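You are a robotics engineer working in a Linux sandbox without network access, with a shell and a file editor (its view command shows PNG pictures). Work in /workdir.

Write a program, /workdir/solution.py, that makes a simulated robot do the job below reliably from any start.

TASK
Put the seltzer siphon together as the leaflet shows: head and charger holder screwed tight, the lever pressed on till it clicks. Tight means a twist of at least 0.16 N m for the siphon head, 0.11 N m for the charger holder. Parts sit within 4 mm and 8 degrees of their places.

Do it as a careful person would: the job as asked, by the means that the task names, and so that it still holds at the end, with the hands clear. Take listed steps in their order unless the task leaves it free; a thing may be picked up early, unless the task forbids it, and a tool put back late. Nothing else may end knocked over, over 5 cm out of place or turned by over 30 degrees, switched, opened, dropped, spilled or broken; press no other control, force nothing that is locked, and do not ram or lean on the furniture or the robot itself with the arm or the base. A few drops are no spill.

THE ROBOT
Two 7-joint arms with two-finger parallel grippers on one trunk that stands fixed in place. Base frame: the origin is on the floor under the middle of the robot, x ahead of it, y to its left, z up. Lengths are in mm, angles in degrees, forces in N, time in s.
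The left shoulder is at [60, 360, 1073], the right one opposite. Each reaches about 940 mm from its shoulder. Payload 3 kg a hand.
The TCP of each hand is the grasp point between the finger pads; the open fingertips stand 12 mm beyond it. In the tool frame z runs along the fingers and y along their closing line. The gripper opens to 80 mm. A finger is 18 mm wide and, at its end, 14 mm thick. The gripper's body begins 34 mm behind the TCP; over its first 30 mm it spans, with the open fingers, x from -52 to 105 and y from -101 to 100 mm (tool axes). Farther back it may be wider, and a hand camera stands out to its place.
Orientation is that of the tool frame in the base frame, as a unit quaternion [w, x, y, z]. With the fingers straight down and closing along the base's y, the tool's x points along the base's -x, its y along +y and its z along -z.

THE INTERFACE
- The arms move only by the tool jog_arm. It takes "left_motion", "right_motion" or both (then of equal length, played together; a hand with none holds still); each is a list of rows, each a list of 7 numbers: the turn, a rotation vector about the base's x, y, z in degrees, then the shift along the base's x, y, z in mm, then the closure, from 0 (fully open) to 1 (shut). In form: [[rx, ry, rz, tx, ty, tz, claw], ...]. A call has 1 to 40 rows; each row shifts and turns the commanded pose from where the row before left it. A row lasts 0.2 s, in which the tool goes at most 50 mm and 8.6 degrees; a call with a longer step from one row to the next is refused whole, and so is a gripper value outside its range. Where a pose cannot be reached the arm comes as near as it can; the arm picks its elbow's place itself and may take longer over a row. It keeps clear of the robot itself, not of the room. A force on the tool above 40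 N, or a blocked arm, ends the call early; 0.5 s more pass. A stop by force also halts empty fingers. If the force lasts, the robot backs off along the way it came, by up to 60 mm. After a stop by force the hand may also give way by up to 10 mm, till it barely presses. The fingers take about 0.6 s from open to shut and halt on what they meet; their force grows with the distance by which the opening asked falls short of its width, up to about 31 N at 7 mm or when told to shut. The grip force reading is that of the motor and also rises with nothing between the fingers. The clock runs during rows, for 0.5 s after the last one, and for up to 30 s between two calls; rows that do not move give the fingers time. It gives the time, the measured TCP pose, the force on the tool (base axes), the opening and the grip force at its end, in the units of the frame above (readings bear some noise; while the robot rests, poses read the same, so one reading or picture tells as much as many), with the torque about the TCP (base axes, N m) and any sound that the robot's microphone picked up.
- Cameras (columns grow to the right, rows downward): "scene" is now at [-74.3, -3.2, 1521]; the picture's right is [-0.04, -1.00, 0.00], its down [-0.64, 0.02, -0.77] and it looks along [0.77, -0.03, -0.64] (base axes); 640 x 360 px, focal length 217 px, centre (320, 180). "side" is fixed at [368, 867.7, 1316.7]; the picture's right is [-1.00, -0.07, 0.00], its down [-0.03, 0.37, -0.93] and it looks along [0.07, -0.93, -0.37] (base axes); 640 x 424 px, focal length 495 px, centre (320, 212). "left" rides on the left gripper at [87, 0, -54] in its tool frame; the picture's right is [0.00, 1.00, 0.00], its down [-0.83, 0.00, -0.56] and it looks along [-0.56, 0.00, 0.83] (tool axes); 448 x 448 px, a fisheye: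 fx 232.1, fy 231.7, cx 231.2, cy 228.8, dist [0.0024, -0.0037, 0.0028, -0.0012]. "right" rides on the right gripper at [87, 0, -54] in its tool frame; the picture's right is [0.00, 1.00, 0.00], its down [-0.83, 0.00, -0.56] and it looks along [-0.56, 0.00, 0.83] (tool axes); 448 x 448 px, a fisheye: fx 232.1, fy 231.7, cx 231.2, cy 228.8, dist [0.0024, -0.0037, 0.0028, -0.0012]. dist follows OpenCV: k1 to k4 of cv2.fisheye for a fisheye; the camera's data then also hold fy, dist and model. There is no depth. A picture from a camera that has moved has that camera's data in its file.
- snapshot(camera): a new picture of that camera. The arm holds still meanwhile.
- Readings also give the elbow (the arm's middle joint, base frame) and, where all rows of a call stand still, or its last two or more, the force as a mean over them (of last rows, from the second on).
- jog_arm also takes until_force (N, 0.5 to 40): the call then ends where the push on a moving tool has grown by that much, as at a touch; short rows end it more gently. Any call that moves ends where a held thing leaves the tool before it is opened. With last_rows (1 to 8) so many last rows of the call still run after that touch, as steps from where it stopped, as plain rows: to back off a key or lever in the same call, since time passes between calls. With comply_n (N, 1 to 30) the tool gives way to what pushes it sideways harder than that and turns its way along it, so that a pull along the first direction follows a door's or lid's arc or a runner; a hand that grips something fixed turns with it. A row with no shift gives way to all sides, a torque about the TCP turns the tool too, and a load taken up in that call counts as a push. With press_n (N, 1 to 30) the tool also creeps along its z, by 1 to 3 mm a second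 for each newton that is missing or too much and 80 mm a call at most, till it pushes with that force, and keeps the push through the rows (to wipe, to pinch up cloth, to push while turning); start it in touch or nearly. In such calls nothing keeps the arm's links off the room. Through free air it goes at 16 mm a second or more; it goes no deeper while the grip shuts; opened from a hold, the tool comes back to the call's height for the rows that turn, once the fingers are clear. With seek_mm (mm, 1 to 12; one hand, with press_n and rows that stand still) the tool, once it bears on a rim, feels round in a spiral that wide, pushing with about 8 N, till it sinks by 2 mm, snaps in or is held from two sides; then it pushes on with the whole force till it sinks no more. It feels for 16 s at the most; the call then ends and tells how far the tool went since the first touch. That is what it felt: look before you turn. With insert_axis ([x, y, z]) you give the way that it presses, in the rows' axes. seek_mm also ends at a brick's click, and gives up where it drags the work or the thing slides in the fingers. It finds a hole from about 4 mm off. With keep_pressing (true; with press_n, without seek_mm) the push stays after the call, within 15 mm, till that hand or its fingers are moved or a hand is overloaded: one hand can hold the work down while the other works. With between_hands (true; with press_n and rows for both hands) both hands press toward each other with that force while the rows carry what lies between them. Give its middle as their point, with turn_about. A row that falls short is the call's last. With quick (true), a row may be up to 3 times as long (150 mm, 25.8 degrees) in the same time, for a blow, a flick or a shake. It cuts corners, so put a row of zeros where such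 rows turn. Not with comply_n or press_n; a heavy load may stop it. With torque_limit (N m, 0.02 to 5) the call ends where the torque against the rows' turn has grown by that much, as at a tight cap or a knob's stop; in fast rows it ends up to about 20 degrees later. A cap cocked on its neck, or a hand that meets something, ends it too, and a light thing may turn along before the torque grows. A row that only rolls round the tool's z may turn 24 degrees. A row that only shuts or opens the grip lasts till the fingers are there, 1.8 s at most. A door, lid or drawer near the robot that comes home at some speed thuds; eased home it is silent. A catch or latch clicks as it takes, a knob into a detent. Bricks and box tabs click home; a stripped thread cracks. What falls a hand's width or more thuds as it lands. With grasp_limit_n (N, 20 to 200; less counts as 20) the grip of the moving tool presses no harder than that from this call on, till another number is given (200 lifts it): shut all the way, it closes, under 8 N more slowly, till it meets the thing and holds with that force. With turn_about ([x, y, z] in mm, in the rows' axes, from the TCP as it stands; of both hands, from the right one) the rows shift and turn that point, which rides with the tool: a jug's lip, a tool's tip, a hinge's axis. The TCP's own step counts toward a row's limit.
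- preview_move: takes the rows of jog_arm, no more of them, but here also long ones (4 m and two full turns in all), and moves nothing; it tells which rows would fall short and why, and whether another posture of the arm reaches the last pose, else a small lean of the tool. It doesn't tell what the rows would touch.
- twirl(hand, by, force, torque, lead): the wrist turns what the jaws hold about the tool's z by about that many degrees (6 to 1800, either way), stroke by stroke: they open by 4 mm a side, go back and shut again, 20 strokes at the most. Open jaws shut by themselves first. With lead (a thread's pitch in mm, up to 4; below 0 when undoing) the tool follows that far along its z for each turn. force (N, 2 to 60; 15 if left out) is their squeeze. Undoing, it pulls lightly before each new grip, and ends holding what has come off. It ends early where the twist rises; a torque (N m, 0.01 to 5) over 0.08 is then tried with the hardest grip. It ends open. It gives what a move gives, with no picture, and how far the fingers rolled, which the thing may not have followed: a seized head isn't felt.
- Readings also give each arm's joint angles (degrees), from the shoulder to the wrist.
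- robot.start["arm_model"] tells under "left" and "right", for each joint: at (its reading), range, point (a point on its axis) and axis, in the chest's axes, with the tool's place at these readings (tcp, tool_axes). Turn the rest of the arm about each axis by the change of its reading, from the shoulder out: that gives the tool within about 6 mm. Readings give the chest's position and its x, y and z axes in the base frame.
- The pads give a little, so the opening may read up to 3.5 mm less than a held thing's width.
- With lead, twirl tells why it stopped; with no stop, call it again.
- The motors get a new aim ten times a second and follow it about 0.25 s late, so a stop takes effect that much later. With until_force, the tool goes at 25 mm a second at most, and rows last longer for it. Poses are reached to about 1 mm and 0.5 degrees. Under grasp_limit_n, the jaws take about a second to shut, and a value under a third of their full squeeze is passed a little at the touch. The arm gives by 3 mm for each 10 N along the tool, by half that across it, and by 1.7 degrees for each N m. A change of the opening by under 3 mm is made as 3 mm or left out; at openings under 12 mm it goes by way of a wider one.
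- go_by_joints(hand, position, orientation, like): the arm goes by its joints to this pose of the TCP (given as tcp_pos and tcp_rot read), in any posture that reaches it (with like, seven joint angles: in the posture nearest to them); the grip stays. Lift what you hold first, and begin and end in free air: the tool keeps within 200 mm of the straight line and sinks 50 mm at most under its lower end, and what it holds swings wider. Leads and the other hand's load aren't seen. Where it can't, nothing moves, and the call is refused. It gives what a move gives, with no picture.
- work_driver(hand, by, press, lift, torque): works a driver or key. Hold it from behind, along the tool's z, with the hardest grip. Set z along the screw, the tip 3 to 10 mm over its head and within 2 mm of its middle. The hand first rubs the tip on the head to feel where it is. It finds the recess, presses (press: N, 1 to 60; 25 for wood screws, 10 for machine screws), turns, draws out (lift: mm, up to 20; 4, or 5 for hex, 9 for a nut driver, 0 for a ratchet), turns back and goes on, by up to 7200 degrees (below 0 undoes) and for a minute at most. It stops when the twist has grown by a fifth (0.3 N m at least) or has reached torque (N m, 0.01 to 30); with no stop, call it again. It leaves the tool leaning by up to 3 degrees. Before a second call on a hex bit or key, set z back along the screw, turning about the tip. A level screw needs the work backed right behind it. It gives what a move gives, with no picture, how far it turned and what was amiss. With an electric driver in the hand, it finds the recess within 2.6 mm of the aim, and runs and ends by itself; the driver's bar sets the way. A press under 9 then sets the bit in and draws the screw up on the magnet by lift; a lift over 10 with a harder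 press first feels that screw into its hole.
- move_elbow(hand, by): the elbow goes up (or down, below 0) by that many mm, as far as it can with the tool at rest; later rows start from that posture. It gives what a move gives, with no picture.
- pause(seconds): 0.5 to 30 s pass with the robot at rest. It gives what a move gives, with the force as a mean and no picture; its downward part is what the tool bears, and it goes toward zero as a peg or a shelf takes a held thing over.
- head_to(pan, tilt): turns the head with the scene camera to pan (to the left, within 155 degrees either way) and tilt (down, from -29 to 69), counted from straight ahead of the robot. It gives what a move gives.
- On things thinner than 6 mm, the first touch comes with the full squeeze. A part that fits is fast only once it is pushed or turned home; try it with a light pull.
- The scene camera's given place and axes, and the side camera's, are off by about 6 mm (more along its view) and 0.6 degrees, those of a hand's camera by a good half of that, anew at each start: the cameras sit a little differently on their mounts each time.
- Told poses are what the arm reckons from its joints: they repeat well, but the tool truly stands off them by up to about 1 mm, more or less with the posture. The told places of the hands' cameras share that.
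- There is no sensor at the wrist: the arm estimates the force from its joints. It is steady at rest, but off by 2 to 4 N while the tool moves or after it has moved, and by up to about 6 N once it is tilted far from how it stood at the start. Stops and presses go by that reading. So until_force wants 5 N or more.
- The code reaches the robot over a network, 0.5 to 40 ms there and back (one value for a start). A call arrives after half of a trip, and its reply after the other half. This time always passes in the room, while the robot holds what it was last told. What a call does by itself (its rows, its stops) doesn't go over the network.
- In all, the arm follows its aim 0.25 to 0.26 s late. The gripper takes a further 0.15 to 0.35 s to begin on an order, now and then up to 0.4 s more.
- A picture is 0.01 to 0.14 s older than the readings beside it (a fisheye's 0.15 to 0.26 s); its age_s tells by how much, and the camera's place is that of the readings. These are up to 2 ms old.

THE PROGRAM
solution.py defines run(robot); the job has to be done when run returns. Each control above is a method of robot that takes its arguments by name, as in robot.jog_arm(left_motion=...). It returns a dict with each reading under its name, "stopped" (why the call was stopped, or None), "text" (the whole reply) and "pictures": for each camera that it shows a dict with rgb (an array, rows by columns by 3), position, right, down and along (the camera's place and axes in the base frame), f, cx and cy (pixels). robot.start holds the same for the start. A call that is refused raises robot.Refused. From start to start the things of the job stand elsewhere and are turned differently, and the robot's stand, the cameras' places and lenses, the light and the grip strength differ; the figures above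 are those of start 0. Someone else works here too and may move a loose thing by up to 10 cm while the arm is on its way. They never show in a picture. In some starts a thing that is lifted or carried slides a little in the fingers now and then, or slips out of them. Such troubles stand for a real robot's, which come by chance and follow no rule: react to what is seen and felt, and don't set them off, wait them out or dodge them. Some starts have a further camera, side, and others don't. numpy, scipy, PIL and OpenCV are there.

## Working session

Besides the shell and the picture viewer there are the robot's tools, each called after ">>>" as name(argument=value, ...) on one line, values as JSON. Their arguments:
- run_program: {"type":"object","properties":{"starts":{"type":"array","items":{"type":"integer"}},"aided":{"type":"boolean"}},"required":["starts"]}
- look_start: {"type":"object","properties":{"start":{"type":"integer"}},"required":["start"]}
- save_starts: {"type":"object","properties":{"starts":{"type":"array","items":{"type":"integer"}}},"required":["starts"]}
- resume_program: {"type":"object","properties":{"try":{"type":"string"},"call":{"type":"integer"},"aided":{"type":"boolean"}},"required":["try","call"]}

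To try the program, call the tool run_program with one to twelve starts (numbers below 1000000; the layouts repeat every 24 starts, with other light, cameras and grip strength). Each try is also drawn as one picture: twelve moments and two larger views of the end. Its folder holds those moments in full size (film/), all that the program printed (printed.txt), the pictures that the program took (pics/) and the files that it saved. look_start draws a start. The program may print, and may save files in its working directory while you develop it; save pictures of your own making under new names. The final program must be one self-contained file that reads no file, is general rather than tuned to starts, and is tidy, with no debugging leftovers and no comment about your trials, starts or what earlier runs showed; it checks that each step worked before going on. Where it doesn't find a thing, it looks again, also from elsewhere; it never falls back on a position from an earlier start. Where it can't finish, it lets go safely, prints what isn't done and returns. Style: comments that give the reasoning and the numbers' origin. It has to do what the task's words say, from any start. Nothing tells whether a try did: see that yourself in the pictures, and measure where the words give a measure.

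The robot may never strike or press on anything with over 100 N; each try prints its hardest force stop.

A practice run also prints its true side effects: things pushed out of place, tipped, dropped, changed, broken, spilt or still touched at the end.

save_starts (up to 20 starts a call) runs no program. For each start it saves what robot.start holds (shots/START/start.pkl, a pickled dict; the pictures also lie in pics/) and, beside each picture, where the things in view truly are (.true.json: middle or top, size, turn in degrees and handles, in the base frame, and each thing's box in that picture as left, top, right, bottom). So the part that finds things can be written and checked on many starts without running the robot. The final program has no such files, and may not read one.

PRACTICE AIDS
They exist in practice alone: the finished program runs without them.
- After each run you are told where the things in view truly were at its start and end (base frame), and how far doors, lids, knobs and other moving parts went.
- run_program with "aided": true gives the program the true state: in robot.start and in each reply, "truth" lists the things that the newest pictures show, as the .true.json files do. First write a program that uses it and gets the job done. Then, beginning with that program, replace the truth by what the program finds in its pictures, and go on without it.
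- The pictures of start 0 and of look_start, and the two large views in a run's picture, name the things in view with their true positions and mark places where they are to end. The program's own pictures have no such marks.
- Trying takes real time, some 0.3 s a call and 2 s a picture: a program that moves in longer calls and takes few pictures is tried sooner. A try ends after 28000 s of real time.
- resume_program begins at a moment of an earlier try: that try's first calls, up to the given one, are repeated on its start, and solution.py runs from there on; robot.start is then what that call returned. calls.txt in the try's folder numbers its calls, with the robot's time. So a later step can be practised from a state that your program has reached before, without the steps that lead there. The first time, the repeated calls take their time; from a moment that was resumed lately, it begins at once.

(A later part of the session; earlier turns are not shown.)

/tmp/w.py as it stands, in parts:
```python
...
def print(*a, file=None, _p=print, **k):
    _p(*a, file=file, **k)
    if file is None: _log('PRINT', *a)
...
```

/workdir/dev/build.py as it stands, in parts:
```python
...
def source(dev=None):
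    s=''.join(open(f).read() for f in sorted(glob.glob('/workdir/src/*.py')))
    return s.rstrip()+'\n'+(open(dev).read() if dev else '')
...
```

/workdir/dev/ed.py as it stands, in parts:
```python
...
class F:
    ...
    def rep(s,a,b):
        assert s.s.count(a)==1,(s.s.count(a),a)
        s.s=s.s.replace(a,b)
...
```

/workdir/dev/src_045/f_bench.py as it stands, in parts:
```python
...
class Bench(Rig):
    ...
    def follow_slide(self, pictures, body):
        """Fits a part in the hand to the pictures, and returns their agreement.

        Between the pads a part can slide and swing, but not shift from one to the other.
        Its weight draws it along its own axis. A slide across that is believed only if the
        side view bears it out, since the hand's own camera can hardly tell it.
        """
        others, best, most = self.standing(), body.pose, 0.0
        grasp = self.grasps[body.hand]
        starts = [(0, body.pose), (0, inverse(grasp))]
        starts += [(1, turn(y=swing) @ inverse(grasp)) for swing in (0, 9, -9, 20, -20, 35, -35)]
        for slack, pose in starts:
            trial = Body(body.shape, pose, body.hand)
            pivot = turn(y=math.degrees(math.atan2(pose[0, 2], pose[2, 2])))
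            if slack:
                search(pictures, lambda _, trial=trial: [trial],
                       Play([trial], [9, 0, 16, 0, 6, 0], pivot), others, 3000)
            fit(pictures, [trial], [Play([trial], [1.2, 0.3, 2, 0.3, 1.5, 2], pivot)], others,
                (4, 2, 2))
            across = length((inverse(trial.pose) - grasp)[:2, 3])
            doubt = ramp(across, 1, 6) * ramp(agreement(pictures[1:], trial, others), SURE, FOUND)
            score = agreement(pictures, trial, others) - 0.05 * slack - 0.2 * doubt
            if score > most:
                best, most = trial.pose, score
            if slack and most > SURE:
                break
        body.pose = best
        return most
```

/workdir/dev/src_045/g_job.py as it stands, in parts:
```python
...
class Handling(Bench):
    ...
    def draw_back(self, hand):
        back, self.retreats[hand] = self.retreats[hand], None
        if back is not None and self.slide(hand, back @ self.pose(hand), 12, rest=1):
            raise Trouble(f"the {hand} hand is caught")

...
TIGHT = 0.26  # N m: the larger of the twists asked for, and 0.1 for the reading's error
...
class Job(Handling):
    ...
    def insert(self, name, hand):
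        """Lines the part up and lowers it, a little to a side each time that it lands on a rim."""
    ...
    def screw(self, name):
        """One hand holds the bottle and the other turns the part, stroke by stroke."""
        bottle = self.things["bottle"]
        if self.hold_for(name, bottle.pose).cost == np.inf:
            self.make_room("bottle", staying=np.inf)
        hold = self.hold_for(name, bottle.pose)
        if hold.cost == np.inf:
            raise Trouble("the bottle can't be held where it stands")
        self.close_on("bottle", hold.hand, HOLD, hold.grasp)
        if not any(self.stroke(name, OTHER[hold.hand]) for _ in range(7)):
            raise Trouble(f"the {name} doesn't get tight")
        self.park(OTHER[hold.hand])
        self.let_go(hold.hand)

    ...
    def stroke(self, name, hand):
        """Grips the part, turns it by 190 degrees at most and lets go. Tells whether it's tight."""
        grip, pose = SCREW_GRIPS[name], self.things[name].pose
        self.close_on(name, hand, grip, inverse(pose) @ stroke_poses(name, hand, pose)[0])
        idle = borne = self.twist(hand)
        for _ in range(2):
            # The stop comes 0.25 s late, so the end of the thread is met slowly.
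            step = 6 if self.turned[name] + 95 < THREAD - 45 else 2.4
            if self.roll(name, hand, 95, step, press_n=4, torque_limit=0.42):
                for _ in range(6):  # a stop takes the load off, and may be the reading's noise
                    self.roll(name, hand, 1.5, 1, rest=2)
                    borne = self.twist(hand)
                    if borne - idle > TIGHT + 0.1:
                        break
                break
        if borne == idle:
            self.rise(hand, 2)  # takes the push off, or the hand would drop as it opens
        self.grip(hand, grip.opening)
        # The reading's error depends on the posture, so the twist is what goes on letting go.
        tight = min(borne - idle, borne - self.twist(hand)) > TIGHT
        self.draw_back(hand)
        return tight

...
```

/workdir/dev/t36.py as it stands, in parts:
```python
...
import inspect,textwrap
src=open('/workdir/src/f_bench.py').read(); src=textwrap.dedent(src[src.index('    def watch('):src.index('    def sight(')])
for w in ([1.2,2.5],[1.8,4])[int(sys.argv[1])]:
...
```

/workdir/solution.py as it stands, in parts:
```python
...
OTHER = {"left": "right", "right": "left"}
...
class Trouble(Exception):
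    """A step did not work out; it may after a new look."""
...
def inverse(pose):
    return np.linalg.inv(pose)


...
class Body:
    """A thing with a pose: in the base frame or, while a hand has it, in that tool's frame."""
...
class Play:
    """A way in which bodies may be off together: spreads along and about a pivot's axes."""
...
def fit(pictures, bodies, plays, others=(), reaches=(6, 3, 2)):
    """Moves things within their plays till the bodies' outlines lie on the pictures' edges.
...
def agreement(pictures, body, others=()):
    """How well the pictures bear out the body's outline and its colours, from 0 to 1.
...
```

```bash
cd /workdir; cat > /tmp/e.py <<'EOF'
import sys; sys.path.insert(0,'dev')
from ed import F
with F('src/f_bench.py') as f:
    f.rep('''            trial = Body(body.shape, pose, body.hand)''','''            guess = Body(body.shape, pose, body.hand)''')
    f.rep('''lambda _, trial=trial: [trial],
                       Play([trial], [9''','''lambda _, guess=guess: [guess],
                       Play([guess], [9''')
    f.rep('fit(pictures, [trial], [Play([trial], [1.2','fit(pictures, [guess], [Play([guess], [1.2')
    f.rep('inverse(trial.pose)','inverse(guess.pose)')
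    f.rep('agreement(pictures[1:], trial, others)','agreement(pictures[1:], guess, others)')
    f.rep('agreement(pictures, trial, others)','agreement(pictures, guess, others)')
    f.rep('best, most = trial.pose, score','best, most = guess.pose, score')
with F('src/g_job.py') as f:
    f.rep('''        if not any(self.stroke(name, OTHER[hold.hand]) for _ in range(7)):
            raise Trouble(f"the {name} doesn't get tight")
''','''        for _ in range(7):
            twist = self.stroke(name, OTHER[hold.hand])
            if twist > TIGHT:
                break
        else:
            raise Trouble(f"the {name} doesn't get tight")
        print(f"The {name} is tight: {twist:.2f} N m after {self.turned[name]:.0f} degrees.")
''')
    f.rep('''Grips the part, turns it by 190 degrees at most and lets go. Tells whether it's tight.''',
          '''Grips the part, turns it by 190 degrees at most and lets go. Returns the twist met.''')
    f.rep('''        tight = min(borne - idle, borne - self.twist(hand)) > TIGHT
        self.draw_back(hand)
        return tight''','''        met = min(borne - idle, borne - self.twist(hand))
        self.draw_back(hand)
        return met''')
EOF
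python3 /tmp/e.py; python3 dev/build.py; grep -n "trial\|TIGHT" solution.py; awk 'length>100' solution.py | wc -l; python3 -c "import solution"; cp -r src dev/src_046; sed -n 1,100p solution.py
```

```text
1787:TIGHT = 0.26  # N m: the larger of the twists asked for, and 0.1 for the reading's error
2056:            if twist > TIGHT:
2090:                    if borne - idle > TIGHT + 0.1:
0
"""Puts the seltzer siphon together: sleeve, seal, riser tube, head, lever, charger, holder.

Every part has a small solid model. The hand cameras find the parts by colour, and the
outlines of the models are then fitted to the edges in the pictures. Grasps and ways are
chosen by playing them through on a model of the arms. One hand brings a part while the
other watches from the side; for screwing, the other hand holds the bottle.
Lengths are in mm and angles in degrees; a pose is a 4 x 4 matrix.
"""
import contextlib
import itertools
import math
import operator
from typing import NamedTuple

import cv2
import numpy as np
from scipy import ndimage
from scipy.spatial import KDTree
from scipy.spatial.distance import cdist
from scipy.spatial.transform import Rotation

HANDS = ("left", "right")
OTHER = {"left": "right", "right": "left"}
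SIDE = {"left": 1, "right": -1}
SHOULDERS = {hand: np.array([60.0, 360.0 * SIDE[hand], 1073.0]) for hand in HANDS}
TABLE = 730.0  # height of the bench top
UP = np.array([0.0, 0.0, 1.0])


class Trouble(Exception):
    """A step did not work out; it may after a new look."""


class NoWay(Trouble):
    """A hand can't get to its goal as things stand. Nothing has moved."""


# ---------------------------------------------------------------------------- poses

def shift(x=0.0, y=0.0, z=0.0):
    pose = np.eye(4)
    pose[:3, 3] = x, y, z
    return pose


def turn(x=0.0, y=0.0, z=0.0):
    """The pose that turns by this rotation vector."""
    pose = np.eye(4)
    pose[:3, :3] = cv2.Rodrigues(np.radians([x, y, z]))[0]
    return pose


def inverse(pose):
    return np.linalg.inv(pose)


def carried(pose, points):
    """Points (or one point) of the pose's own frame, in the outer frame."""
    return np.asarray(points, float) @ pose[:3, :3].T + pose[:3, 3]


def wrapped(angle):
    return (angle + 180) % 360 - 180


def heading(vector):
    return math.degrees(math.atan2(vector[1], vector[0]))


def lean(pose):
    """How far the pose's z axis is off the vertical."""
    return math.degrees(math.acos(np.clip(pose[2, 2], -1, 1)))


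def length(vectors):
    return np.linalg.norm(vectors, axis=-1)


def unit(vectors):
    return vectors / (length(vectors)[..., None] + 1e-12)


def turn_between(first, second):
    """The rotation vector, in base axes, that leads from one pose to another."""
    change = second[..., :3, :3] @ np.swapaxes(first[..., :3, :3], -1, -2)
    return Rotation.from_matrix(change).as_rotvec(degrees=True)


def tool_pose(point, yaw=0.0, tilt=0.0):
    """Fingers down, then swung by tilt toward the heading yaw. The camera trails behind."""
    return shift(*point) @ turn(z=yaw) @ turn(y=180 - tilt)



def level(*yaws):
    """The level directions that have these headings."""
    return tuple(tuple(turn(z=yaw)[:3, 0]) for yaw in yaws)


AROUND, ENDWISE = level(*range(0, 360, 15)), ((0, 0, 1), (0, 0, -1))
```

```bash
cd /workdir; cat dev/build.py; python3 - <<'EOF'
import re,glob
for p in sorted(glob.glob('src/*.py')):
    s=open(p).read()
    t=re.sub(r'\n{4,}','\n\n\n',s)
    if t!=s: print(p); open(p,'w').write(t)
EOF
python3 dev/build.py; python3 - <<'EOF'
import re
s=open('/workdir/solution.py').read()
print([s[:m.start()].count('\n') for m in re.finditer(r'\n{4,}',s)], len(s.splitlines()))
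print([i+1 for i,l in enumerate(s.splitlines()) if l!=l.rstrip()])
EOF
grep -n "open(\|pickle\|truth\|np.save\|imwrite" solution.py; md5sum solution.py
```

```text
import glob,sys
def source(dev=None):
    s=''.join(open(f).read() for f in sorted(glob.glob('/workdir/src/*.py')))
    return s.rstrip()+'\n'+(open(dev).read() if dev else '')
if __name__=='__main__':
    open('/workdir/solution.py','w').write(source(sys.argv[1] if len(sys.argv)>1 else None))
src/a_base.py
[] 2190
[]
78dd87953cce3b6f91a2ac94e27a0f3e  solution.py
```

>>> run_program(starts=[148,149,150,151,152,153,154,155,156,157,158,159], aided=false)

```text
start 148: the program ran to its end; ended at 652 s after 337 calls; force stops 0; side effects: none; picture: runs/045_start148/film.png
truly, at the start (base frame, mm): siphon body middle [752.0, -95.0, 819.0], turned 120.0 degrees; neck sleeve middle [854.0, 127.0, 779.0], turned -106.0 degrees; red seal middle [646.0, 36.0, 752.0], turned -121.0 degrees; riser tube middle [839.0, 74.0, 825.0], turned -106.0 degrees; soda charger middle [580.0, -49.0, 762.0], turned 50.0 degrees; siphon head middle [779.0, -313.0, 762.0], turned -134.0 degrees; siphon lever middle [600.0, -270.0, 738.0], turned 10.0 degrees; charger holder middle [601.0, -121.0, 746.0], turned -49.0 degrees; drying peg middle [646.0, 36.0, 743.0], turned -121.0 degrees; gold-rimmed coupe middle [735.0, 305.0, 774.0], turned -90.0 degrees; gold-rimmed coupe middle [635.0, 400.0, 774.0], turned -90.0 degrees
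truly, at the end (base frame, mm): siphon body middle [593.0, 118.0, 819.0], turned 112.0 degrees; neck sleeve middle [593.0, 118.0, 882.0], turned -109.0 degrees; red seal middle [593.0, 119.0, 914.0], turned -143.0 degrees; riser tube middle [594.0, 118.0, 846.0], turned -111.0 degrees; soda charger middle [619.0, 88.0, 950.0], turned 71.0 degrees; siphon head middle [588.0, 95.0, 928.0], turned -139.0 degrees; siphon lever middle [609.0, 132.0, 959.0], turned -138.0 degrees; charger holder middle [619.0, 88.0, 962.0], turned -99.0 degrees; gold-rimmed coupe middle [635.0, 400.0, 774.0], turned -90.0 degrees; gold-rimmed coupe middle [635.0, 495.0, 774.0], turned -90.0 degrees; gold-rimmed coupe middle [735.0, 400.0, 774.0], turned -90.0 degrees; gold-rimmed coupe middle [735.0, 305.0, 774.0], turned -90.0 degrees; gold-rimmed coupe middle [735.0, 495.0, 774.0], turned -90.0 degrees
The head is tight: 0.76 N m after 728 degrees.
The holder is tight: 0.54 N m after 723 degrees.
The siphon is put together.

start 149: the program ran to its end; ended at 654 s after 337 calls; force stops 0; side effects: none; picture: runs/045_start149/film.png
truly, at the start (base frame, mm): siphon body middle [765.0, -4.0, 819.0], turned -49.0 degrees; neck sleeve middle [766.0, 212.0, 779.0], turned -67.0 degrees; red seal middle [662.0, 47.0, 752.0], turned -117.0 degrees; riser tube middle [788.0, 162.0, 825.0], turned -67.0 degrees; soda charger middle [823.0, -91.0, 762.0], turned -166.0 degrees; siphon head middle [651.0, -91.0, 762.0], turned -178.0 degrees; siphon lever middle [687.0, 147.0, 738.0], turned -61.0 degrees; charger holder middle [765.0, -147.0, 746.0], turned -75.0 degrees; gold-rimmed coupe middle [735.0, 405.0, 774.0], turned -90.0 degrees; gold-rimmed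 coupe middle [635.0, 500.0, 774.0], turned -90.0 degrees; gold-rimmed coupe middle [735.0, 500.0, 774.0], turned -90.0 degrees; drying block middle [788.0, 162.0, 750.0], turned -67.0 degrees; drying peg middle [662.0, 47.0, 743.0], turned -117.0 degrees; gold-rimmed coupe middle [635.0, 595.0, 774.0], turned -90.0 degrees; gold-rimmed coupe middle [835.0, 500.0, 774.0], turned -90.0 degrees
truly, at the end (base frame, mm): siphon body middle [601.0, -19.0, 819.0], turned -49.0 degrees; neck sleeve middle [600.0, -19.0, 882.0], turned -54.0 degrees; riser tube middle [602.0, -20.0, 846.0], turned -84.0 degrees; soda charger middle [567.0, -40.0, 951.0], turned -178.0 degrees; siphon head middle [579.0, -10.0, 928.0], turned 122.0 degrees; siphon lever middle [612.0, -37.0, 959.0], turned 122.0 degrees; charger holder middle [567.0, -40.0, 962.0], turned -118.0 degrees; gold-rimmed coupe middle [635.0, 500.0, 774.0], turned -90.0 degrees; gold-rimmed coupe middle [735.0, 405.0, 774.0], turned -90.0 degrees; gold-rimmed coupe middle [635.0, 595.0, 774.0], turned -90.0 degrees; gold-rimmed coupe middle [735.0, 500.0, 774.0], turned -90.0 degrees; dark shelf ring middle [660.0, -550.0, 747.0], turned -90.0 degrees; shelf rest middle [660.0, -550.0, 736.0], turned -90.0 degrees; gold-rimmed coupe middle [735.0, 595.0, 774.0], turned -90.0 degrees
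The head is tight: 0.61 N m after 728 degrees.
The holder is tight: 0.45 N m after 722 degrees.
The siphon is put together.

start 150: the program ran to its end; ended at 646 s after 338 calls; force stops 1, the hardest at 40 N; side effects: none; picture: runs/045_start150/film.png
truly, at the start (base frame, mm): siphon body middle [805.0, -63.0, 819.0], turned -105.0 degrees; neck sleeve middle [813.0, 152.0, 779.0], turned -94.0 degrees; red seal middle [736.0, 56.0, 752.0], turned -104.0 degrees; riser tube middle [810.0, 97.0, 825.0], turned -94.0 degrees; soda charger middle [671.0, -74.0, 762.0], turned 125.0 degrees; siphon head middle [776.0, -308.0, 762.0], turned 43.0 degrees; siphon lever middle [655.0, 5.0, 738.0], turned 177.0 degrees; charger holder middle [696.0, -142.0, 746.0], turned -9.0 degrees; gold-rimmed coupe middle [735.0, 355.0, 774.0], turned -90.0 degrees; drying peg middle [736.0, 56.0, 743.0], turned -104.0 degrees; gold-rimmed coupe middle [635.0, 450.0, 774.0], turned -90.0 degrees; drying block middle [809.0, 98.0, 750.0], turned -94.0 degrees
truly, at the end (base frame, mm): siphon body middle [594.0, 178.0, 819.0], turned -108.0 degrees; neck sleeve middle [593.0, 178.0, 882.0], turned -88.0 degrees; red seal middle [593.0, 180.0, 914.0], turned -107.0 degrees; riser tube middle [593.0, 179.0, 846.0], turned -112.0 degrees; soda charger middle [564.0, 203.0, 950.0], turned 141.0 degrees; siphon head middle [596.0, 201.0, 928.0], turned 50.0 degrees; siphon lever middle [580.0, 162.0, 959.0], turned 49.0 degrees; charger holder middle [564.0, 203.0, 962.0], turned -71.0 degrees; gold-rimmed coupe middle [635.0, 450.0, 774.0], turned -90.0 degrees; gold-rimmed coupe middle [635.0, 545.0, 774.0], turned -90.0 degrees; gold-rimmed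 coupe middle [735.0, 355.0, 774.0], turned -90.0 degrees; gold-rimmed coupe middle [735.0, 450.0, 774.0], turned -90.0 degrees; gold-rimmed coupe middle [735.0, 545.0, 774.0], turned -90.0 degrees; dark shelf ring middle [660.0, -600.0, 747.0], turned -90.0 degrees; shelf rest middle [660.0, -600.0, 736.0], turned -90.0 degrees
The head is tight: 0.41 N m after 724 degrees.
The holder is tight: 0.49 N m after 722 degrees.
The siphon is put together.

start 151: the program ran to its end; ended at 800 s after 393 calls; force stops 0; side effects: none; picture: runs/045_start151/film.png
truly, at the start (base frame, mm): siphon body middle [720.0, -72.0, 819.0], turned -124.0 degrees; neck sleeve middle [799.0, 183.0, 779.0], turned -53.0 degrees; red seal middle [644.0, 92.0, 752.0], turned -108.0 degrees; riser tube middle [833.0, 139.0, 825.0], turned -53.0 degrees; soda charger middle [620.0, 12.0, 762.0], turned -113.0 degrees; siphon head middle [736.0, -220.0, 762.0], turned -149.0 degrees; siphon lever middle [726.0, -395.0, 738.0], turned 42.0 degrees; charger holder middle [852.0, -247.0, 746.0], turned 51.0 degrees; drying peg middle [644.0, 92.0, 743.0], turned -108.0 degrees; gold-rimmed coupe middle [735.0, 355.0, 774.0], turned -90.0 degrees; gold-rimmed coupe middle [635.0, 450.0, 774.0], turned -90.0 degrees
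truly, at the end (base frame, mm): siphon body middle [639.0, -79.0, 819.0], turned -81.0 degrees; neck sleeve middle [639.0, -79.0, 882.0], turned -51.0 degrees; red seal middle [639.0, -79.0, 914.0], turned -113.0 degrees; riser tube middle [639.0, -79.0, 847.0], turned -55.0 degrees; soda charger middle [660.0, -113.0, 950.0], turned -121.0 degrees; siphon head middle [630.0, -101.0, 928.0], turned -149.0 degrees; siphon lever middle [657.0, -68.0, 959.0], turned -148.0 degrees; charger holder middle [660.0, -113.0, 962.0], turned 123.0 degrees; gold-rimmed coupe middle [635.0, 450.0, 774.0], turned -90.0 degrees; gold-rimmed coupe middle [635.0, 545.0, 774.0], turned -90.0 degrees; gold-rimmed coupe middle [735.0, 355.0, 774.0], turned -90.0 degrees; gold-rimmed coupe middle [735.0, 450.0, 774.0], turned -90.0 degrees; gold-rimmed coupe middle [735.0, 545.0, 774.0], turned -90.0 degrees; dark shelf ring middle [660.0, -600.0, 747.0], turned -90.0 degrees; shelf rest middle [660.0, -600.0, 736.0], turned -90.0 degrees
head: the head isn't where it was
The head is tight: 0.34 N m after 717 degrees.
The holder is tight: 0.46 N m after 733 degrees.
The siphon is put together.

start 152: the program ran to its end; ended at 675 s after 349 calls; force stops 0; side effects: none; picture: runs/045_start152/film.png
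truly, at the start (base frame, mm): siphon body middle [649.0, -303.0, 819.0], turned 19.0 degrees; neck sleeve middle [768.0, 68.0, 779.0], turned -67.0 degrees; red seal middle [682.0, 49.0, 752.0], turned -84.0 degrees; riser tube middle [790.0, 17.0, 825.0], turned -67.0 degrees; soda charger middle [828.0, 151.0, 762.0], turned -146.0 degrees; siphon head middle [796.0, -276.0, 762.0], turned 94.0 degrees; siphon lever middle [685.0, -160.0, 738.0], turned 66.0 degrees; charger holder middle [776.0, -113.0, 746.0], turned 12.0 degrees; gold-rimmed coupe middle [735.0, 355.0, 774.0], turned -90.0 degrees; drying peg middle [682.0, 49.0, 743.0], turned -84.0 degrees; gold-rimmed coupe middle [635.0, 450.0, 774.0], turned -90.0 degrees; gold-rimmed coupe middle [735.0, 450.0, 774.0], turned -90.0 degrees; dark shelf ring middle [660.0, -600.0, 747.0], turned -90.0 degrees; drying block middle [790.0, 17.0, 750.0], turned -67.0 degrees; shelf rest middle [660.0, -600.0, 736.0], turned -90.0 degrees; gold-rimmed coupe middle [835.0, 450.0, 774.0], turned -90.0 degrees
truly, at the end (base frame, mm): siphon body middle [597.0, 158.0, 819.0], turned 62.0 degrees; neck sleeve middle [596.0, 158.0, 882.0], turned -56.0 degrees; red seal middle [597.0, 157.0, 914.0], turned -75.0 degrees; riser tube middle [597.0, 158.0, 846.0], turned -71.0 degrees; soda charger middle [557.0, 158.0, 950.0], turned -107.0 degrees; siphon head middle [583.0, 178.0, 928.0], turned 90.0 degrees; siphon lever middle [597.0, 137.0, 959.0], turned 90.0 degrees; charger holder middle [558.0, 158.0, 962.0], turned -139.0 degrees; gold-rimmed coupe middle [635.0, 450.0, 774.0], turned -90.0 degrees; gold-rimmed coupe middle [635.0, 545.0, 774.0], turned -90.0 degrees; gold-rimmed coupe middle [735.0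, 355.0, 774.0], turned -90.0 degrees; gold-rimmed coupe middle [735.0, 450.0, 774.0], turned -90.0 degrees; gold-rimmed coupe middle [735.0, 545.0, 774.0], turned -90.0 degrees; dark shelf ring middle [660.0, -600.0, 747.0], turned -90.0 degrees; shelf rest middle [660.0, -600.0, 736.0], turned -90.0 degrees
The head is tight: 0.66 N m after 718 degrees.
The holder is tight: 0.65 N m after 727 degrees.
The siphon is put together.

start 153: the program ran to its end; ended at 679 s after 356 calls; force stops 0; side effects: none; picture: runs/045_start153/film.png
truly, at the start (base frame, mm): siphon body middle [613.0, 20.0, 819.0], turned 87.0 degrees; neck sleeve middle [884.0, 193.0, 779.0], turned -100.0 degrees; red seal middle [685.0, 71.0, 752.0], turned -87.0 degrees; riser tube middle [875.0, 139.0, 825.0], turned -100.0 degrees; soda charger middle [735.0, -68.0, 762.0], turned -179.0 degrees; siphon head middle [765.0, -149.0, 762.0], turned 96.0 degrees; siphon lever middle [681.0, -40.0, 738.0], turned 75.0 degrees; charger holder middle [646.0, -170.0, 746.0], turned -37.0 degrees; gold-rimmed coupe middle [735.0, 355.0, 774.0], turned -90.0 degrees; drying peg middle [685.0, 71.0, 743.0], turned -87.0 degrees; gold-rimmed coupe middle [635.0, 450.0, 774.0], turned -90.0 degrees; gold-rimmed coupe middle [735.0, 450.0, 774.0], turned -90.0 degrees
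truly, at the end (base frame, mm): siphon body middle [595.0, 161.0, 819.0], turned 125.0 degrees; neck sleeve middle [595.0, 162.0, 882.0], turned -115.0 degrees; red seal middle [595.0, 162.0, 914.0], turned -80.0 degrees; riser tube middle [596.0, 162.0, 846.0], turned -95.0 degrees; soda charger middle [556.0, 162.0, 950.0], turned 178.0 degrees; siphon head middle [582.0, 181.0, 928.0], turned 88.0 degrees; siphon lever middle [594.0, 140.0, 959.0], turned 88.0 degrees; charger holder middle [556.0, 162.0, 962.0], turned -152.0 degrees; gold-rimmed coupe middle [635.0, 450.0, 774.0], turned -90.0 degrees; gold-rimmed coupe middle [635.0, 545.0, 774.0], turned -90.0 degrees; gold-rimmed coupe middle [735.0, 355.0, 774.0], turned -90.0 degrees; gold-rimmed coupe middle [735.0, 450.0, 774.0], turned -90.0 degrees; gold-rimmed coupe middle [735.0, 545.0, 774.0], turned -90.0 degrees; dark shelf ring middle [660.0, -600.0, 747.0], turned -90.0 degrees; shelf rest middle [660.0, -600.0, 736.0], turned -90.0 degrees
truly, parts that move: light switch rocker turns from -7 (shut) to 7 (open) degrees: 7 at the start, 7 to 7 on the way, 7 at the end
The head is tight: 0.60 N m after 723 degrees.
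The holder is tight: 0.47 N m after 724 degrees.
The siphon is put together.

start 154: the program ran to its end; ended at 791 s after 394 calls; force stops 0; side effects: none; picture: runs/045_start154/film.png
truly, at the start (base frame, mm): siphon body middle [792.0, -173.0, 819.0], turned -55.0 degrees; neck sleeve middle [897.0, 142.0, 779.0], turned -87.0 degrees; red seal middle [670.0, 16.0, 752.0], turned -50.0 degrees; riser tube middle [899.0, 87.0, 825.0], turned -87.0 degrees; soda charger middle [806.0, -94.0, 762.0], turned -158.0 degrees; siphon head middle [760.0, -408.0, 762.0], turned 163.0 degrees; siphon lever middle [747.0, -70.0, 738.0], turned -109.0 degrees; charger holder middle [655.0, -269.0, 746.0], turned -66.0 degrees; gold-rimmed coupe middle [685.0, 400.0, 774.0], turned -90.0 degrees; drying peg middle [670.0, 16.0, 743.0], turned -50.0 degrees; gold-rimmed coupe middle [785.0, 305.0, 774.0], turned -90.0 degrees
truly, at the end (base frame, mm): siphon body middle [648.0, 100.0, 819.0], turned -8.0 degrees; neck sleeve middle [648.0, 101.0, 882.0], turned -99.0 degrees; red seal middle [648.0, 101.0, 914.0], turned -115.0 degrees; riser tube middle [648.0, 99.0, 846.0], turned -86.0 degrees; soda charger middle [632.0, 64.0, 950.0], turned -107.0 degrees; siphon head middle [625.0, 96.0, 928.0], turned 156.0 degrees; siphon lever middle [667.0, 91.0, 959.0], turned 154.0 degrees; charger holder middle [632.0, 64.0, 962.0], turned -125.0 degrees; gold-rimmed coupe middle [685.0, 400.0, 774.0], turned -90.0 degrees; gold-rimmed coupe middle [685.0, 495.0, 774.0], turned -90.0 degrees; gold-rimmed coupe middle [785.0, 400.0, 774.0], turned -90.0 degrees; gold-rimmed coupe middle [785.0, 305.0, 774.0], turned -90.0 degrees;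 gold-rimmed coupe middle [785.0, 495.0, 774.0], turned -90.0 degrees
tube: the tube doesn't sit in its place
The head is tight: 0.63 N m after 732 degrees.
The holder is tight: 0.45 N m after 736 degrees.
The siphon is put together.

start 155: the program ran to its end; ended at 758 s after 432 calls; force stops 0; side effects: none; picture: runs/045_start155/film.png
truly, at the start (base frame, mm): siphon body middle [773.0, -188.0, 819.0], turned -16.0 degrees; neck sleeve middle [771.0, 63.0, 779.0], turned -87.0 degrees; red seal middle [631.0, -161.0, 752.0], turned -117.0 degrees; riser tube middle [774.0, 8.0, 825.0], turned -87.0 degrees; soda charger middle [830.0, -269.0, 762.0], turned -20.0 degrees; siphon head middle [709.0, -462.0, 762.0], turned -144.0 degrees; siphon lever middle [630.0, -330.0, 738.0], turned -164.0 degrees; charger holder middle [725.0, -305.0, 746.0], turned 148.0 degrees; gold-rimmed coupe middle [735.0, 255.0, 774.0], turned -90.0 degrees; gold-rimmed coupe middle [635.0, 350.0, 774.0], turned -90.0 degrees; drying block middle [774.0, 8.0, 750.0], turned -87.0 degrees; gold-rimmed coupe middle [735.0, 350.0, 774.0], turned -90.0 degrees; drying peg middle [631.0, -161.0, 743.0], turned -117.0 degrees
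truly, at the end (base frame, mm): siphon body middle [659.0, -1.0, 819.0], turned 29.0 degrees; neck sleeve middle [659.0, 0.0, 882.0], turned -108.0 degrees; red seal middle [658.0, 0.0, 914.0], turned -144.0 degrees; riser tube middle [659.0, 0.0, 846.0], turned -85.0 degrees; soda charger middle [695.0, 16.0, 950.0], turned 43.0 degrees; siphon head middle [680.0, -12.0, 928.0], turned -65.0 degrees; siphon lever middle [649.0, 18.0, 959.0], turned -61.0 degrees; charger holder middle [695.0, 16.0, 962.0], turned -125.0 degrees; gold-rimmed coupe middle [635.0, 445.0, 774.0], turned -90.0 degrees; gold-rimmed coupe middle [635.0, 350.0, 774.0], turned -90.0 degrees; gold-rimmed coupe middle [735.0, 445.0, 774.0], turned -90.0 degrees; gold-rimmed coupe middle [735.0, 350.0, 774.0], turned -90.0 degrees; gold-rimmed coupe middle [735.0, 255.0, 774.0], turned -90.0 degrees; drying peg middle [631.0, -161.0, 743.0], turned -117.0 degrees
The head is tight: 0.53 N m after 727 degrees.
The holder is tight: 0.42 N m after 723 degrees.
The siphon is put together.

start 156: the program ran to its end; ended at 744 s after 371 calls; force stops 0; side effects: none; picture: runs/045_start156/film.png
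truly, at the start (base frame, mm): siphon body middle [633.0, -67.0, 819.0], turned 149.0 degrees; neck sleeve middle [844.0, 221.0, 779.0], turned -69.0 degrees; red seal middle [765.0, 150.0, 752.0], turned -111.0 degrees; riser tube middle [864.0, 170.0, 825.0], turned -69.0 degrees; soda charger middle [612.0, 60.0, 762.0], turned 4.0 degrees; siphon head middle [747.0, -118.0, 762.0], turned -6.0 degrees; siphon lever middle [649.0, -197.0, 738.0], turned -134.0 degrees; charger holder middle [794.0, -255.0, 746.0], turned 88.0 degrees; drying peg middle [765.0, 150.0, 743.0], turned -111.0 degrees
truly, at the end (base frame, mm): siphon body middle [631.0, -67.0, 819.0], turned 143.0 degrees; neck sleeve middle [631.0, -67.0, 882.0], turned -72.0 degrees; red seal middle [631.0, -66.0, 914.0], turned -130.0 degrees; riser tube middle [632.0, -66.0, 846.0], turned -85.0 degrees; soda charger middle [668.0, -53.0, 950.0], turned 51.0 degrees; siphon head middle [651.0, -80.0, 928.0], turned -69.0 degrees; siphon lever middle [624.0, -47.0, 959.0], turned -69.0 degrees; charger holder middle [668.0, -53.0, 962.0], turned -178.0 degrees; gold-rimmed coupe middle [635.0, 550.0, 774.0], turned -90.0 degrees; dark shelf ring middle [660.0, -500.0, 747.0], turned -90.0 degrees; gold-rimmed coupe middle [735.0, 455.0, 774.0], turned -90.0 degrees; shelf rest middle [660.0, -500.0, 736.0], turned -90.0 degrees; gold-rimmed coupe middle [735.0, 550.0, 774.0], turned -90.0 degrees; gold-rimmed coupe middle [635.0, 645.0, 774.0], turned -90.0 degrees
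truly, parts that move: light switch rocker turns from -7 (shut) to 7 (open) degrees: 7 at the start, 7 to 7 on the way, 7 at the end
head: the right hand didn't arrive: stopped in row 5 (right hand): the held thing left the tool; the commanded pose is now the measured one
The head is tight: 0.39 N m after 726 degrees.
The holder is tight: 0.43 N m after 726 degrees.
The siphon is put together.

start 157: the program ran to its end; ended at 1511 s after 674 calls; force stops 0; side effects: none; picture: runs/045_start157/film.png
truly, at the start (base frame, mm): siphon body middle [807.0, -132.0, 819.0], turned 164.0 degrees; neck sleeve middle [772.0, 200.0, 779.0], turned -89.0 degrees; red seal middle [596.0, -9.0, 752.0], turned -90.0 degrees; riser tube middle [773.0, 145.0, 825.0], turned -89.0 degrees; soda charger middle [707.0, 149.0, 762.0], turned 46.0 degrees; siphon head middle [641.0, -222.0, 762.0], turned 84.0 degrees; siphon lever middle [776.0, -19.0, 738.0], turned 143.0 degrees; charger holder middle [770.0, -231.0, 746.0], turned 134.0 degrees; gold-rimmed coupe middle [635.0, 450.0, 774.0], turned -90.0 degrees; gold-rimmed coupe middle [735.0, 355.0, 774.0], turned -90.0 degrees; drying peg middle [596.0, -9.0, 743.0], turned -90.0 degrees; drying block middle [773.0, 145.0, 750.0], turned -89.0 degrees; gold-rimmed coupe middle [735.0, 450.0, 774.0], turned -90.0 degrees
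truly, at the end (base frame, mm): siphon body middle [681.0, 0.0, 819.0], turned -166.0 degrees; neck sleeve middle [780.0, 187.0, 784.0], turned -146.0 degrees; soda charger middle [647.0, -20.0, 950.0], turned 29.0 degrees; siphon head middle [660.0, 10.0, 928.0], turned 119.0 degrees; siphon lever middle [691.0, -19.0, 959.0], turned 118.0 degrees; charger holder middle [647.0, -19.0, 962.0], turned -113.0 degrees; gold-rimmed coupe middle [635.0, 450.0, 774.0], turned -90.0 degrees; gold-rimmed coupe middle [635.0, 545.0, 774.0], turned -90.0 degrees; gold-rimmed coupe middle [732.0, 457.0, 774.0], turned -88.0 degrees; gold-rimmed coupe middle [735.0, 355.0, 774.0], turned -90.0 degrees; gold-rimmed coupe middle [735.0, 545.0, 774.0], turned -90.0 degrees; dark shelf ring middle [660.0, -600.0, 747.0], turned -90.0 degrees; shelf rest middle [660.0, -600.0, 736.0], turned -90.0 degrees
sleeve: the part has slipped out of the fingers
sleeve: the sleeve isn't where it was
head: the head isn't where it was
The head is tight: 0.51 N m after 735 degrees.
lever: the part has slipped out of the fingers
lever: the right hand didn't arrive: stopped in row 6 (right hand): the held thing left the tool; the commanded pose is now the measured one
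lever: the fingers didn't close on the lever as they should
The holder is tight: 0.33 N m after 731 degrees.
The siphon is put together.

start 158: the program ran to its end; ended at 695 s after 361 calls; force stops 0; side effects: none; picture: runs/045_start158/film.png
truly, at the start (base frame, mm): siphon body middle [621.0, 118.0, 819.0], turned 99.0 degrees; neck sleeve middle [797.0, 294.0, 779.0], turned -76.0 degrees; red seal middle [778.0, 106.0, 752.0], turned -79.0 degrees; riser tube middle [811.0, 241.0, 825.0], turned -76.0 degrees; soda charger middle [815.0, 7.0, 762.0], turned 176.0 degrees; siphon head middle [798.0, -133.0, 762.0], turned -14.0 degrees; siphon lever middle [644.0, -54.0, 738.0], turned 97.0 degrees; charger holder middle [679.0, 36.0, 746.0], turned -29.0 degrees
truly, at the end (base frame, mm): siphon body middle [597.0, -142.0, 819.0], turned 99.0 degrees; neck sleeve middle [597.0, -143.0, 882.0], turned -125.0 degrees; red seal middle [597.0, -143.0, 914.0], turned -85.0 degrees; riser tube middle [597.0, -143.0, 846.0], turned -100.0 degrees; soda charger middle [586.0, -104.0, 950.0], turned 170.0 degrees; siphon head middle [612.0, -124.0, 928.0], turned 15.0 degrees; siphon lever middle [577.0, -148.0, 959.0], turned 16.0 degrees; charger holder middle [586.0, -104.0, 962.0], turned 126.0 degrees; gold-rimmed coupe middle [635.0, 550.0, 774.0], turned -90.0 degrees; dark shelf ring middle [660.0, -500.0, 747.0], turned -90.0 degrees; gold-rimmed coupe middle [735.0, 455.0, 774.0], turned -90.0 degrees; shelf rest middle [660.0, -500.0, 736.0], turned -90.0 degrees; gold-rimmed coupe middle [735.0, 550.0, 774.0], turned -90.0 degrees; gold-rimmed coupe middle [635.0, 645.0, 774.0], turned -90.0 degrees
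The head is tight: 0.65 N m after 719 degrees.
The holder is tight: 0.44 N m after 741 degrees.
The siphon is put together.

start 159: the program ran to its end; ended at 731 s after 347 calls; force stops 0; side effects: none; picture: runs/045_start159/film.png
truly, at the start (base frame, mm): siphon body middle [609.0, 29.0, 819.0], turned 158.0 degrees; neck sleeve middle [829.0, 264.0, 779.0], turned -110.0 degrees; red seal middle [688.0, 117.0, 752.0], turned -123.0 degrees; riser tube middle [810.0, 213.0, 825.0], turned -110.0 degrees; soda charger middle [741.0, -28.0, 762.0], turned 37.0 degrees; siphon head middle [666.0, -334.0, 762.0], turned 151.0 degrees; siphon lever middle [626.0, -127.0, 738.0], turned 175.0 degrees; charger holder middle [827.0, 41.0, 746.0], turned 137.0 degrees; gold-rimmed coupe middle [735.0, 455.0, 774.0], turned -90.0 degrees; gold-rimmed coupe middle [635.0, 550.0, 774.0], turned -90.0 degrees; drying peg middle [688.0, 117.0, 743.0], turned -123.0 degrees; gold-rimmed coupe middle [735.0, 550.0, 774.0], turned -90.0 degrees; drying block middle [810.0, 213.0, 750.0], turned -110.0 degrees; dark shelf ring middle [660.0, -500.0, 747.0], turned -90.0 degrees; shelf rest middle [660.0, -500.0, 736.0], turned -90.0 degrees
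truly, at the end (base frame, mm): siphon body middle [620.0, 1.0, 819.0], turned 159.0 degrees; neck sleeve middle [620.0, 2.0, 882.0], turned -97.0 degrees; red seal middle [620.0, 3.0, 914.0], turned -137.0 degrees; riser tube middle [621.0, 2.0, 846.0], turned -140.0 degrees; soda charger middle [741.0, -28.0, 762.0], turned 37.0 degrees; siphon head middle [614.0, -21.0, 928.0], turned -142.0 degrees; siphon lever middle [626.0, -127.0, 738.0], turned 175.0 degrees; charger holder middle [827.0, 41.0, 746.0], turned 137.0 degrees; gold-rimmed coupe middle [635.0, 550.0, 774.0], turned -90.0 degrees; dark shelf ring middle [660.0, -500.0, 747.0], turned -90.0 degrees; gold-rimmed coupe middle [735.0, 455.0, 774.0], turned -90.0 degrees; shelf rest middle [660.0, -500.0, 736.0], turned -90.0 degrees; gold-rimmed coupe middle [735.0, 550.0, 774.0], turned -90.0 degrees; gold-rimmed coupe middle [635.0, 645.0, 774.0], turned -90.0 degrees
The head is tight: 0.41 N m after 718 degrees.
lever: no free way for the right hand
lever: no free way for the right hand
lever: no free way for the right hand
lever: no free way for the right hand
lever: no free way for the right hand
lever: no free way for the right hand
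lever: no free way for the right hand
lever: no free way for the right hand
Not done: press the lever on; put the charger in; set the holder on; screw the holder tight; see that all sits in its place
```

```bash
cd /workdir; md5sum solution.py; ls runs/045_start157 runs/045_start157/pics | head -150; sed -n 1,110p runs/045_start157/calls.txt | cut -c1-170
```

```text
78dd87953cce3b6f91a2ac94e27a0f3e  solution.py
runs/045_start157:
calls.txt
film
film.png
pics
printed.txt
solution.py

runs/045_start157/pics:
000_left.json
000_left.png
000_right.json
000_right.png
000_scene.json
000_scene.png
000_side.json
000_side.png
006_left.json
006_left.png
008_left.json
008_left.png
011_left.json
011_left.png
013_left.json
013_left.png
020_right.json
020_right.png
022_right.json
022_right.png
025_right.json
025_right.png
027_right.json
027_right.png
033_right.json
033_right.png
046_right.json
046_right.png
050_left.json
050_left.png
053_left.json
053_left.png
064_left.json
064_left.png
067_left.json
067_left.png
069_left.json
069_left.png
072_left.json
072_left.png
078_right.json
078_right.png
080_right.json
080_right.png
083_right.json
083_right.png
085_right.json
085_right.png
090_left.json
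090_left.png
092_left.json
092_left.png
095_left.json
095_left.png
097_left.json
097_left.png
103_right.json
103_right.png
105_right.json
105_right.png
107_right.json
107_right.png
110_right.json
110_right.png
115_left.json
115_left.png
119_left.json
119_left.png
122_left.json
122_left.png
124_left.json
124_left.png
126_left.json
126_left.png
132_right.json
132_right.png
134_right.json
134_right.png
136_right.json
136_right.png
138_right.json
138_right.png
145_left.json
145_left.png
147_left.json
147_left.png
149_left.json
149_left.png
151_left.json
151_left.png
157_right.json
157_right.png
159_right.json
159_right.png
161_right.json
161_right.png
163_right.json
163_right.png
169_left.json
169_left.png
171_left.json
171_left.png
173_left.json
173_left.png
175_left.json
175_left.png
180_right.json
180_right.png
182_right.json
182_right.png
184_right.json
184_right.png
186_right.json
186_right.png
192_left.json
192_left.png
193_right.json
193_right.png
194_left.json
194_left.png
195_right.json
195_right.png
199_left.json
199_left.png
202_left.json
202_left.png
209_left.json
209_left.png
210_right.json
210_right.png
213_left.json
213_left.png
214_right.json
214_right.png
219_left.json
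219_left.png
220_right.json
220_right.png
225_left.json
225_left.png
229_left.json
1 1.6 s jog_arm
2 3.1 s jog_arm
3 4.2 s jog_arm
4 7.3 s jog_arm
5 7.3 s snapshot
6 10.5 s jog_arm
7 10.5 s snapshot
8 14.3 s jog_arm
9 14.3 s snapshot
10 17.0 s jog_arm
11 17.0 s snapshot
12 22.0 s jog_arm
13 23.5 s go_by_joints
14 24.6 s jog_arm
15 27.6 s jog_arm
16 27.6 s snapshot
17 30.7 s jog_arm
18 30.7 s snapshot
19 34.5 s jog_arm
20 34.5 s snapshot
21 37.3 s jog_arm
22 37.3 s snapshot
23 42.3 s jog_arm
24 43.6 s go_by_joints
25 70.6 s jog_arm
26 70.6 s snapshot
27 71.3 s jog_arm
28 73.9 s jog_arm
29 74.6 s jog_arm
30 76.1 s jog_arm
31 77.0 s jog_arm
32 84.7 s jog_arm
33 86.8 s jog_arm
34 88.3 s jog_arm
35 89.8 s jog_arm
36 89.8 s snapshot
37 93.6 s jog_arm
38 97.5 s jog_arm
39 97.5 s snapshot
40 98.3 s jog_arm
41 101.0 s jog_arm
42 101.0 s snapshot
43 101.8 s jog_arm
44 103.5 s jog_arm
45 104.8 s jog_arm
46 106.3 s jog_arm
47 107.9 s jog_arm
48 111.6 s jog_arm
49 113.9 s jog_arm
50 116.8 s jog_arm
51 116.8 s snapshot
52 119.8 s jog_arm
53 119.8 s snapshot
54 123.6 s jog_arm
55 123.6 s snapshot
56 126.4 s jog_arm
57 126.4 s snapshot
58 131.4 s jog_arm
59 132.8 s go_by_joints
60 134.3 s jog_arm
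61 137.4 s jog_arm
62 137.4 s snapshot
63 140.6 s jog_arm
64 140.6 s snapshot
65 144.4 s jog_arm
66 144.4 s snapshot
67 146.9 s jog_arm
68 146.9 s snapshot
69 152.0 s jog_arm
70 182.6 s jog_arm
71 186.1 s jog_arm
72 186.1 s snapshot
73 189.4 s jog_arm
74 189.4 s snapshot
75 193.2 s jog_arm
76 193.2 s snapshot
77 196.0 s jog_arm
78 196.0 s snapshot
79 201.1 s jog_arm
80 202.5 s go_by_joints
81 203.6 s jog_arm
82 206.8 s jog_arm
83 206.8 s snapshot
84 209.9 s jog_arm
85 209.9 s snapshot
86 213.7 s jog_arm
87 213.7 s snapshot
88 216.5 s jog_arm
89 216.5 s snapshot
90 221.7 s jog_arm
91 223.3 s go_by_joints
92 259.8 s jog_arm
93 259.8 s snapshot
94 266.1 s jog_arm
95 267.6 s jog_arm
96 270.6 s jog_arm
97 270.6 s snapshot
98 273.5 s jog_arm
99 273.5 s snapshot
100 277.3 s jog_arm
101 277.3 s snapshot
102 279.9 s jog_arm
103 279.9 s snapshot
104 284.9 s jog_arm
105 286.5 s go_by_joints
106 287.6 s jog_arm
107 290.6 s jog_arm
108 290.6 s snapshot
109 293.6 s jog_arm
110 293.6 s snapshot
```

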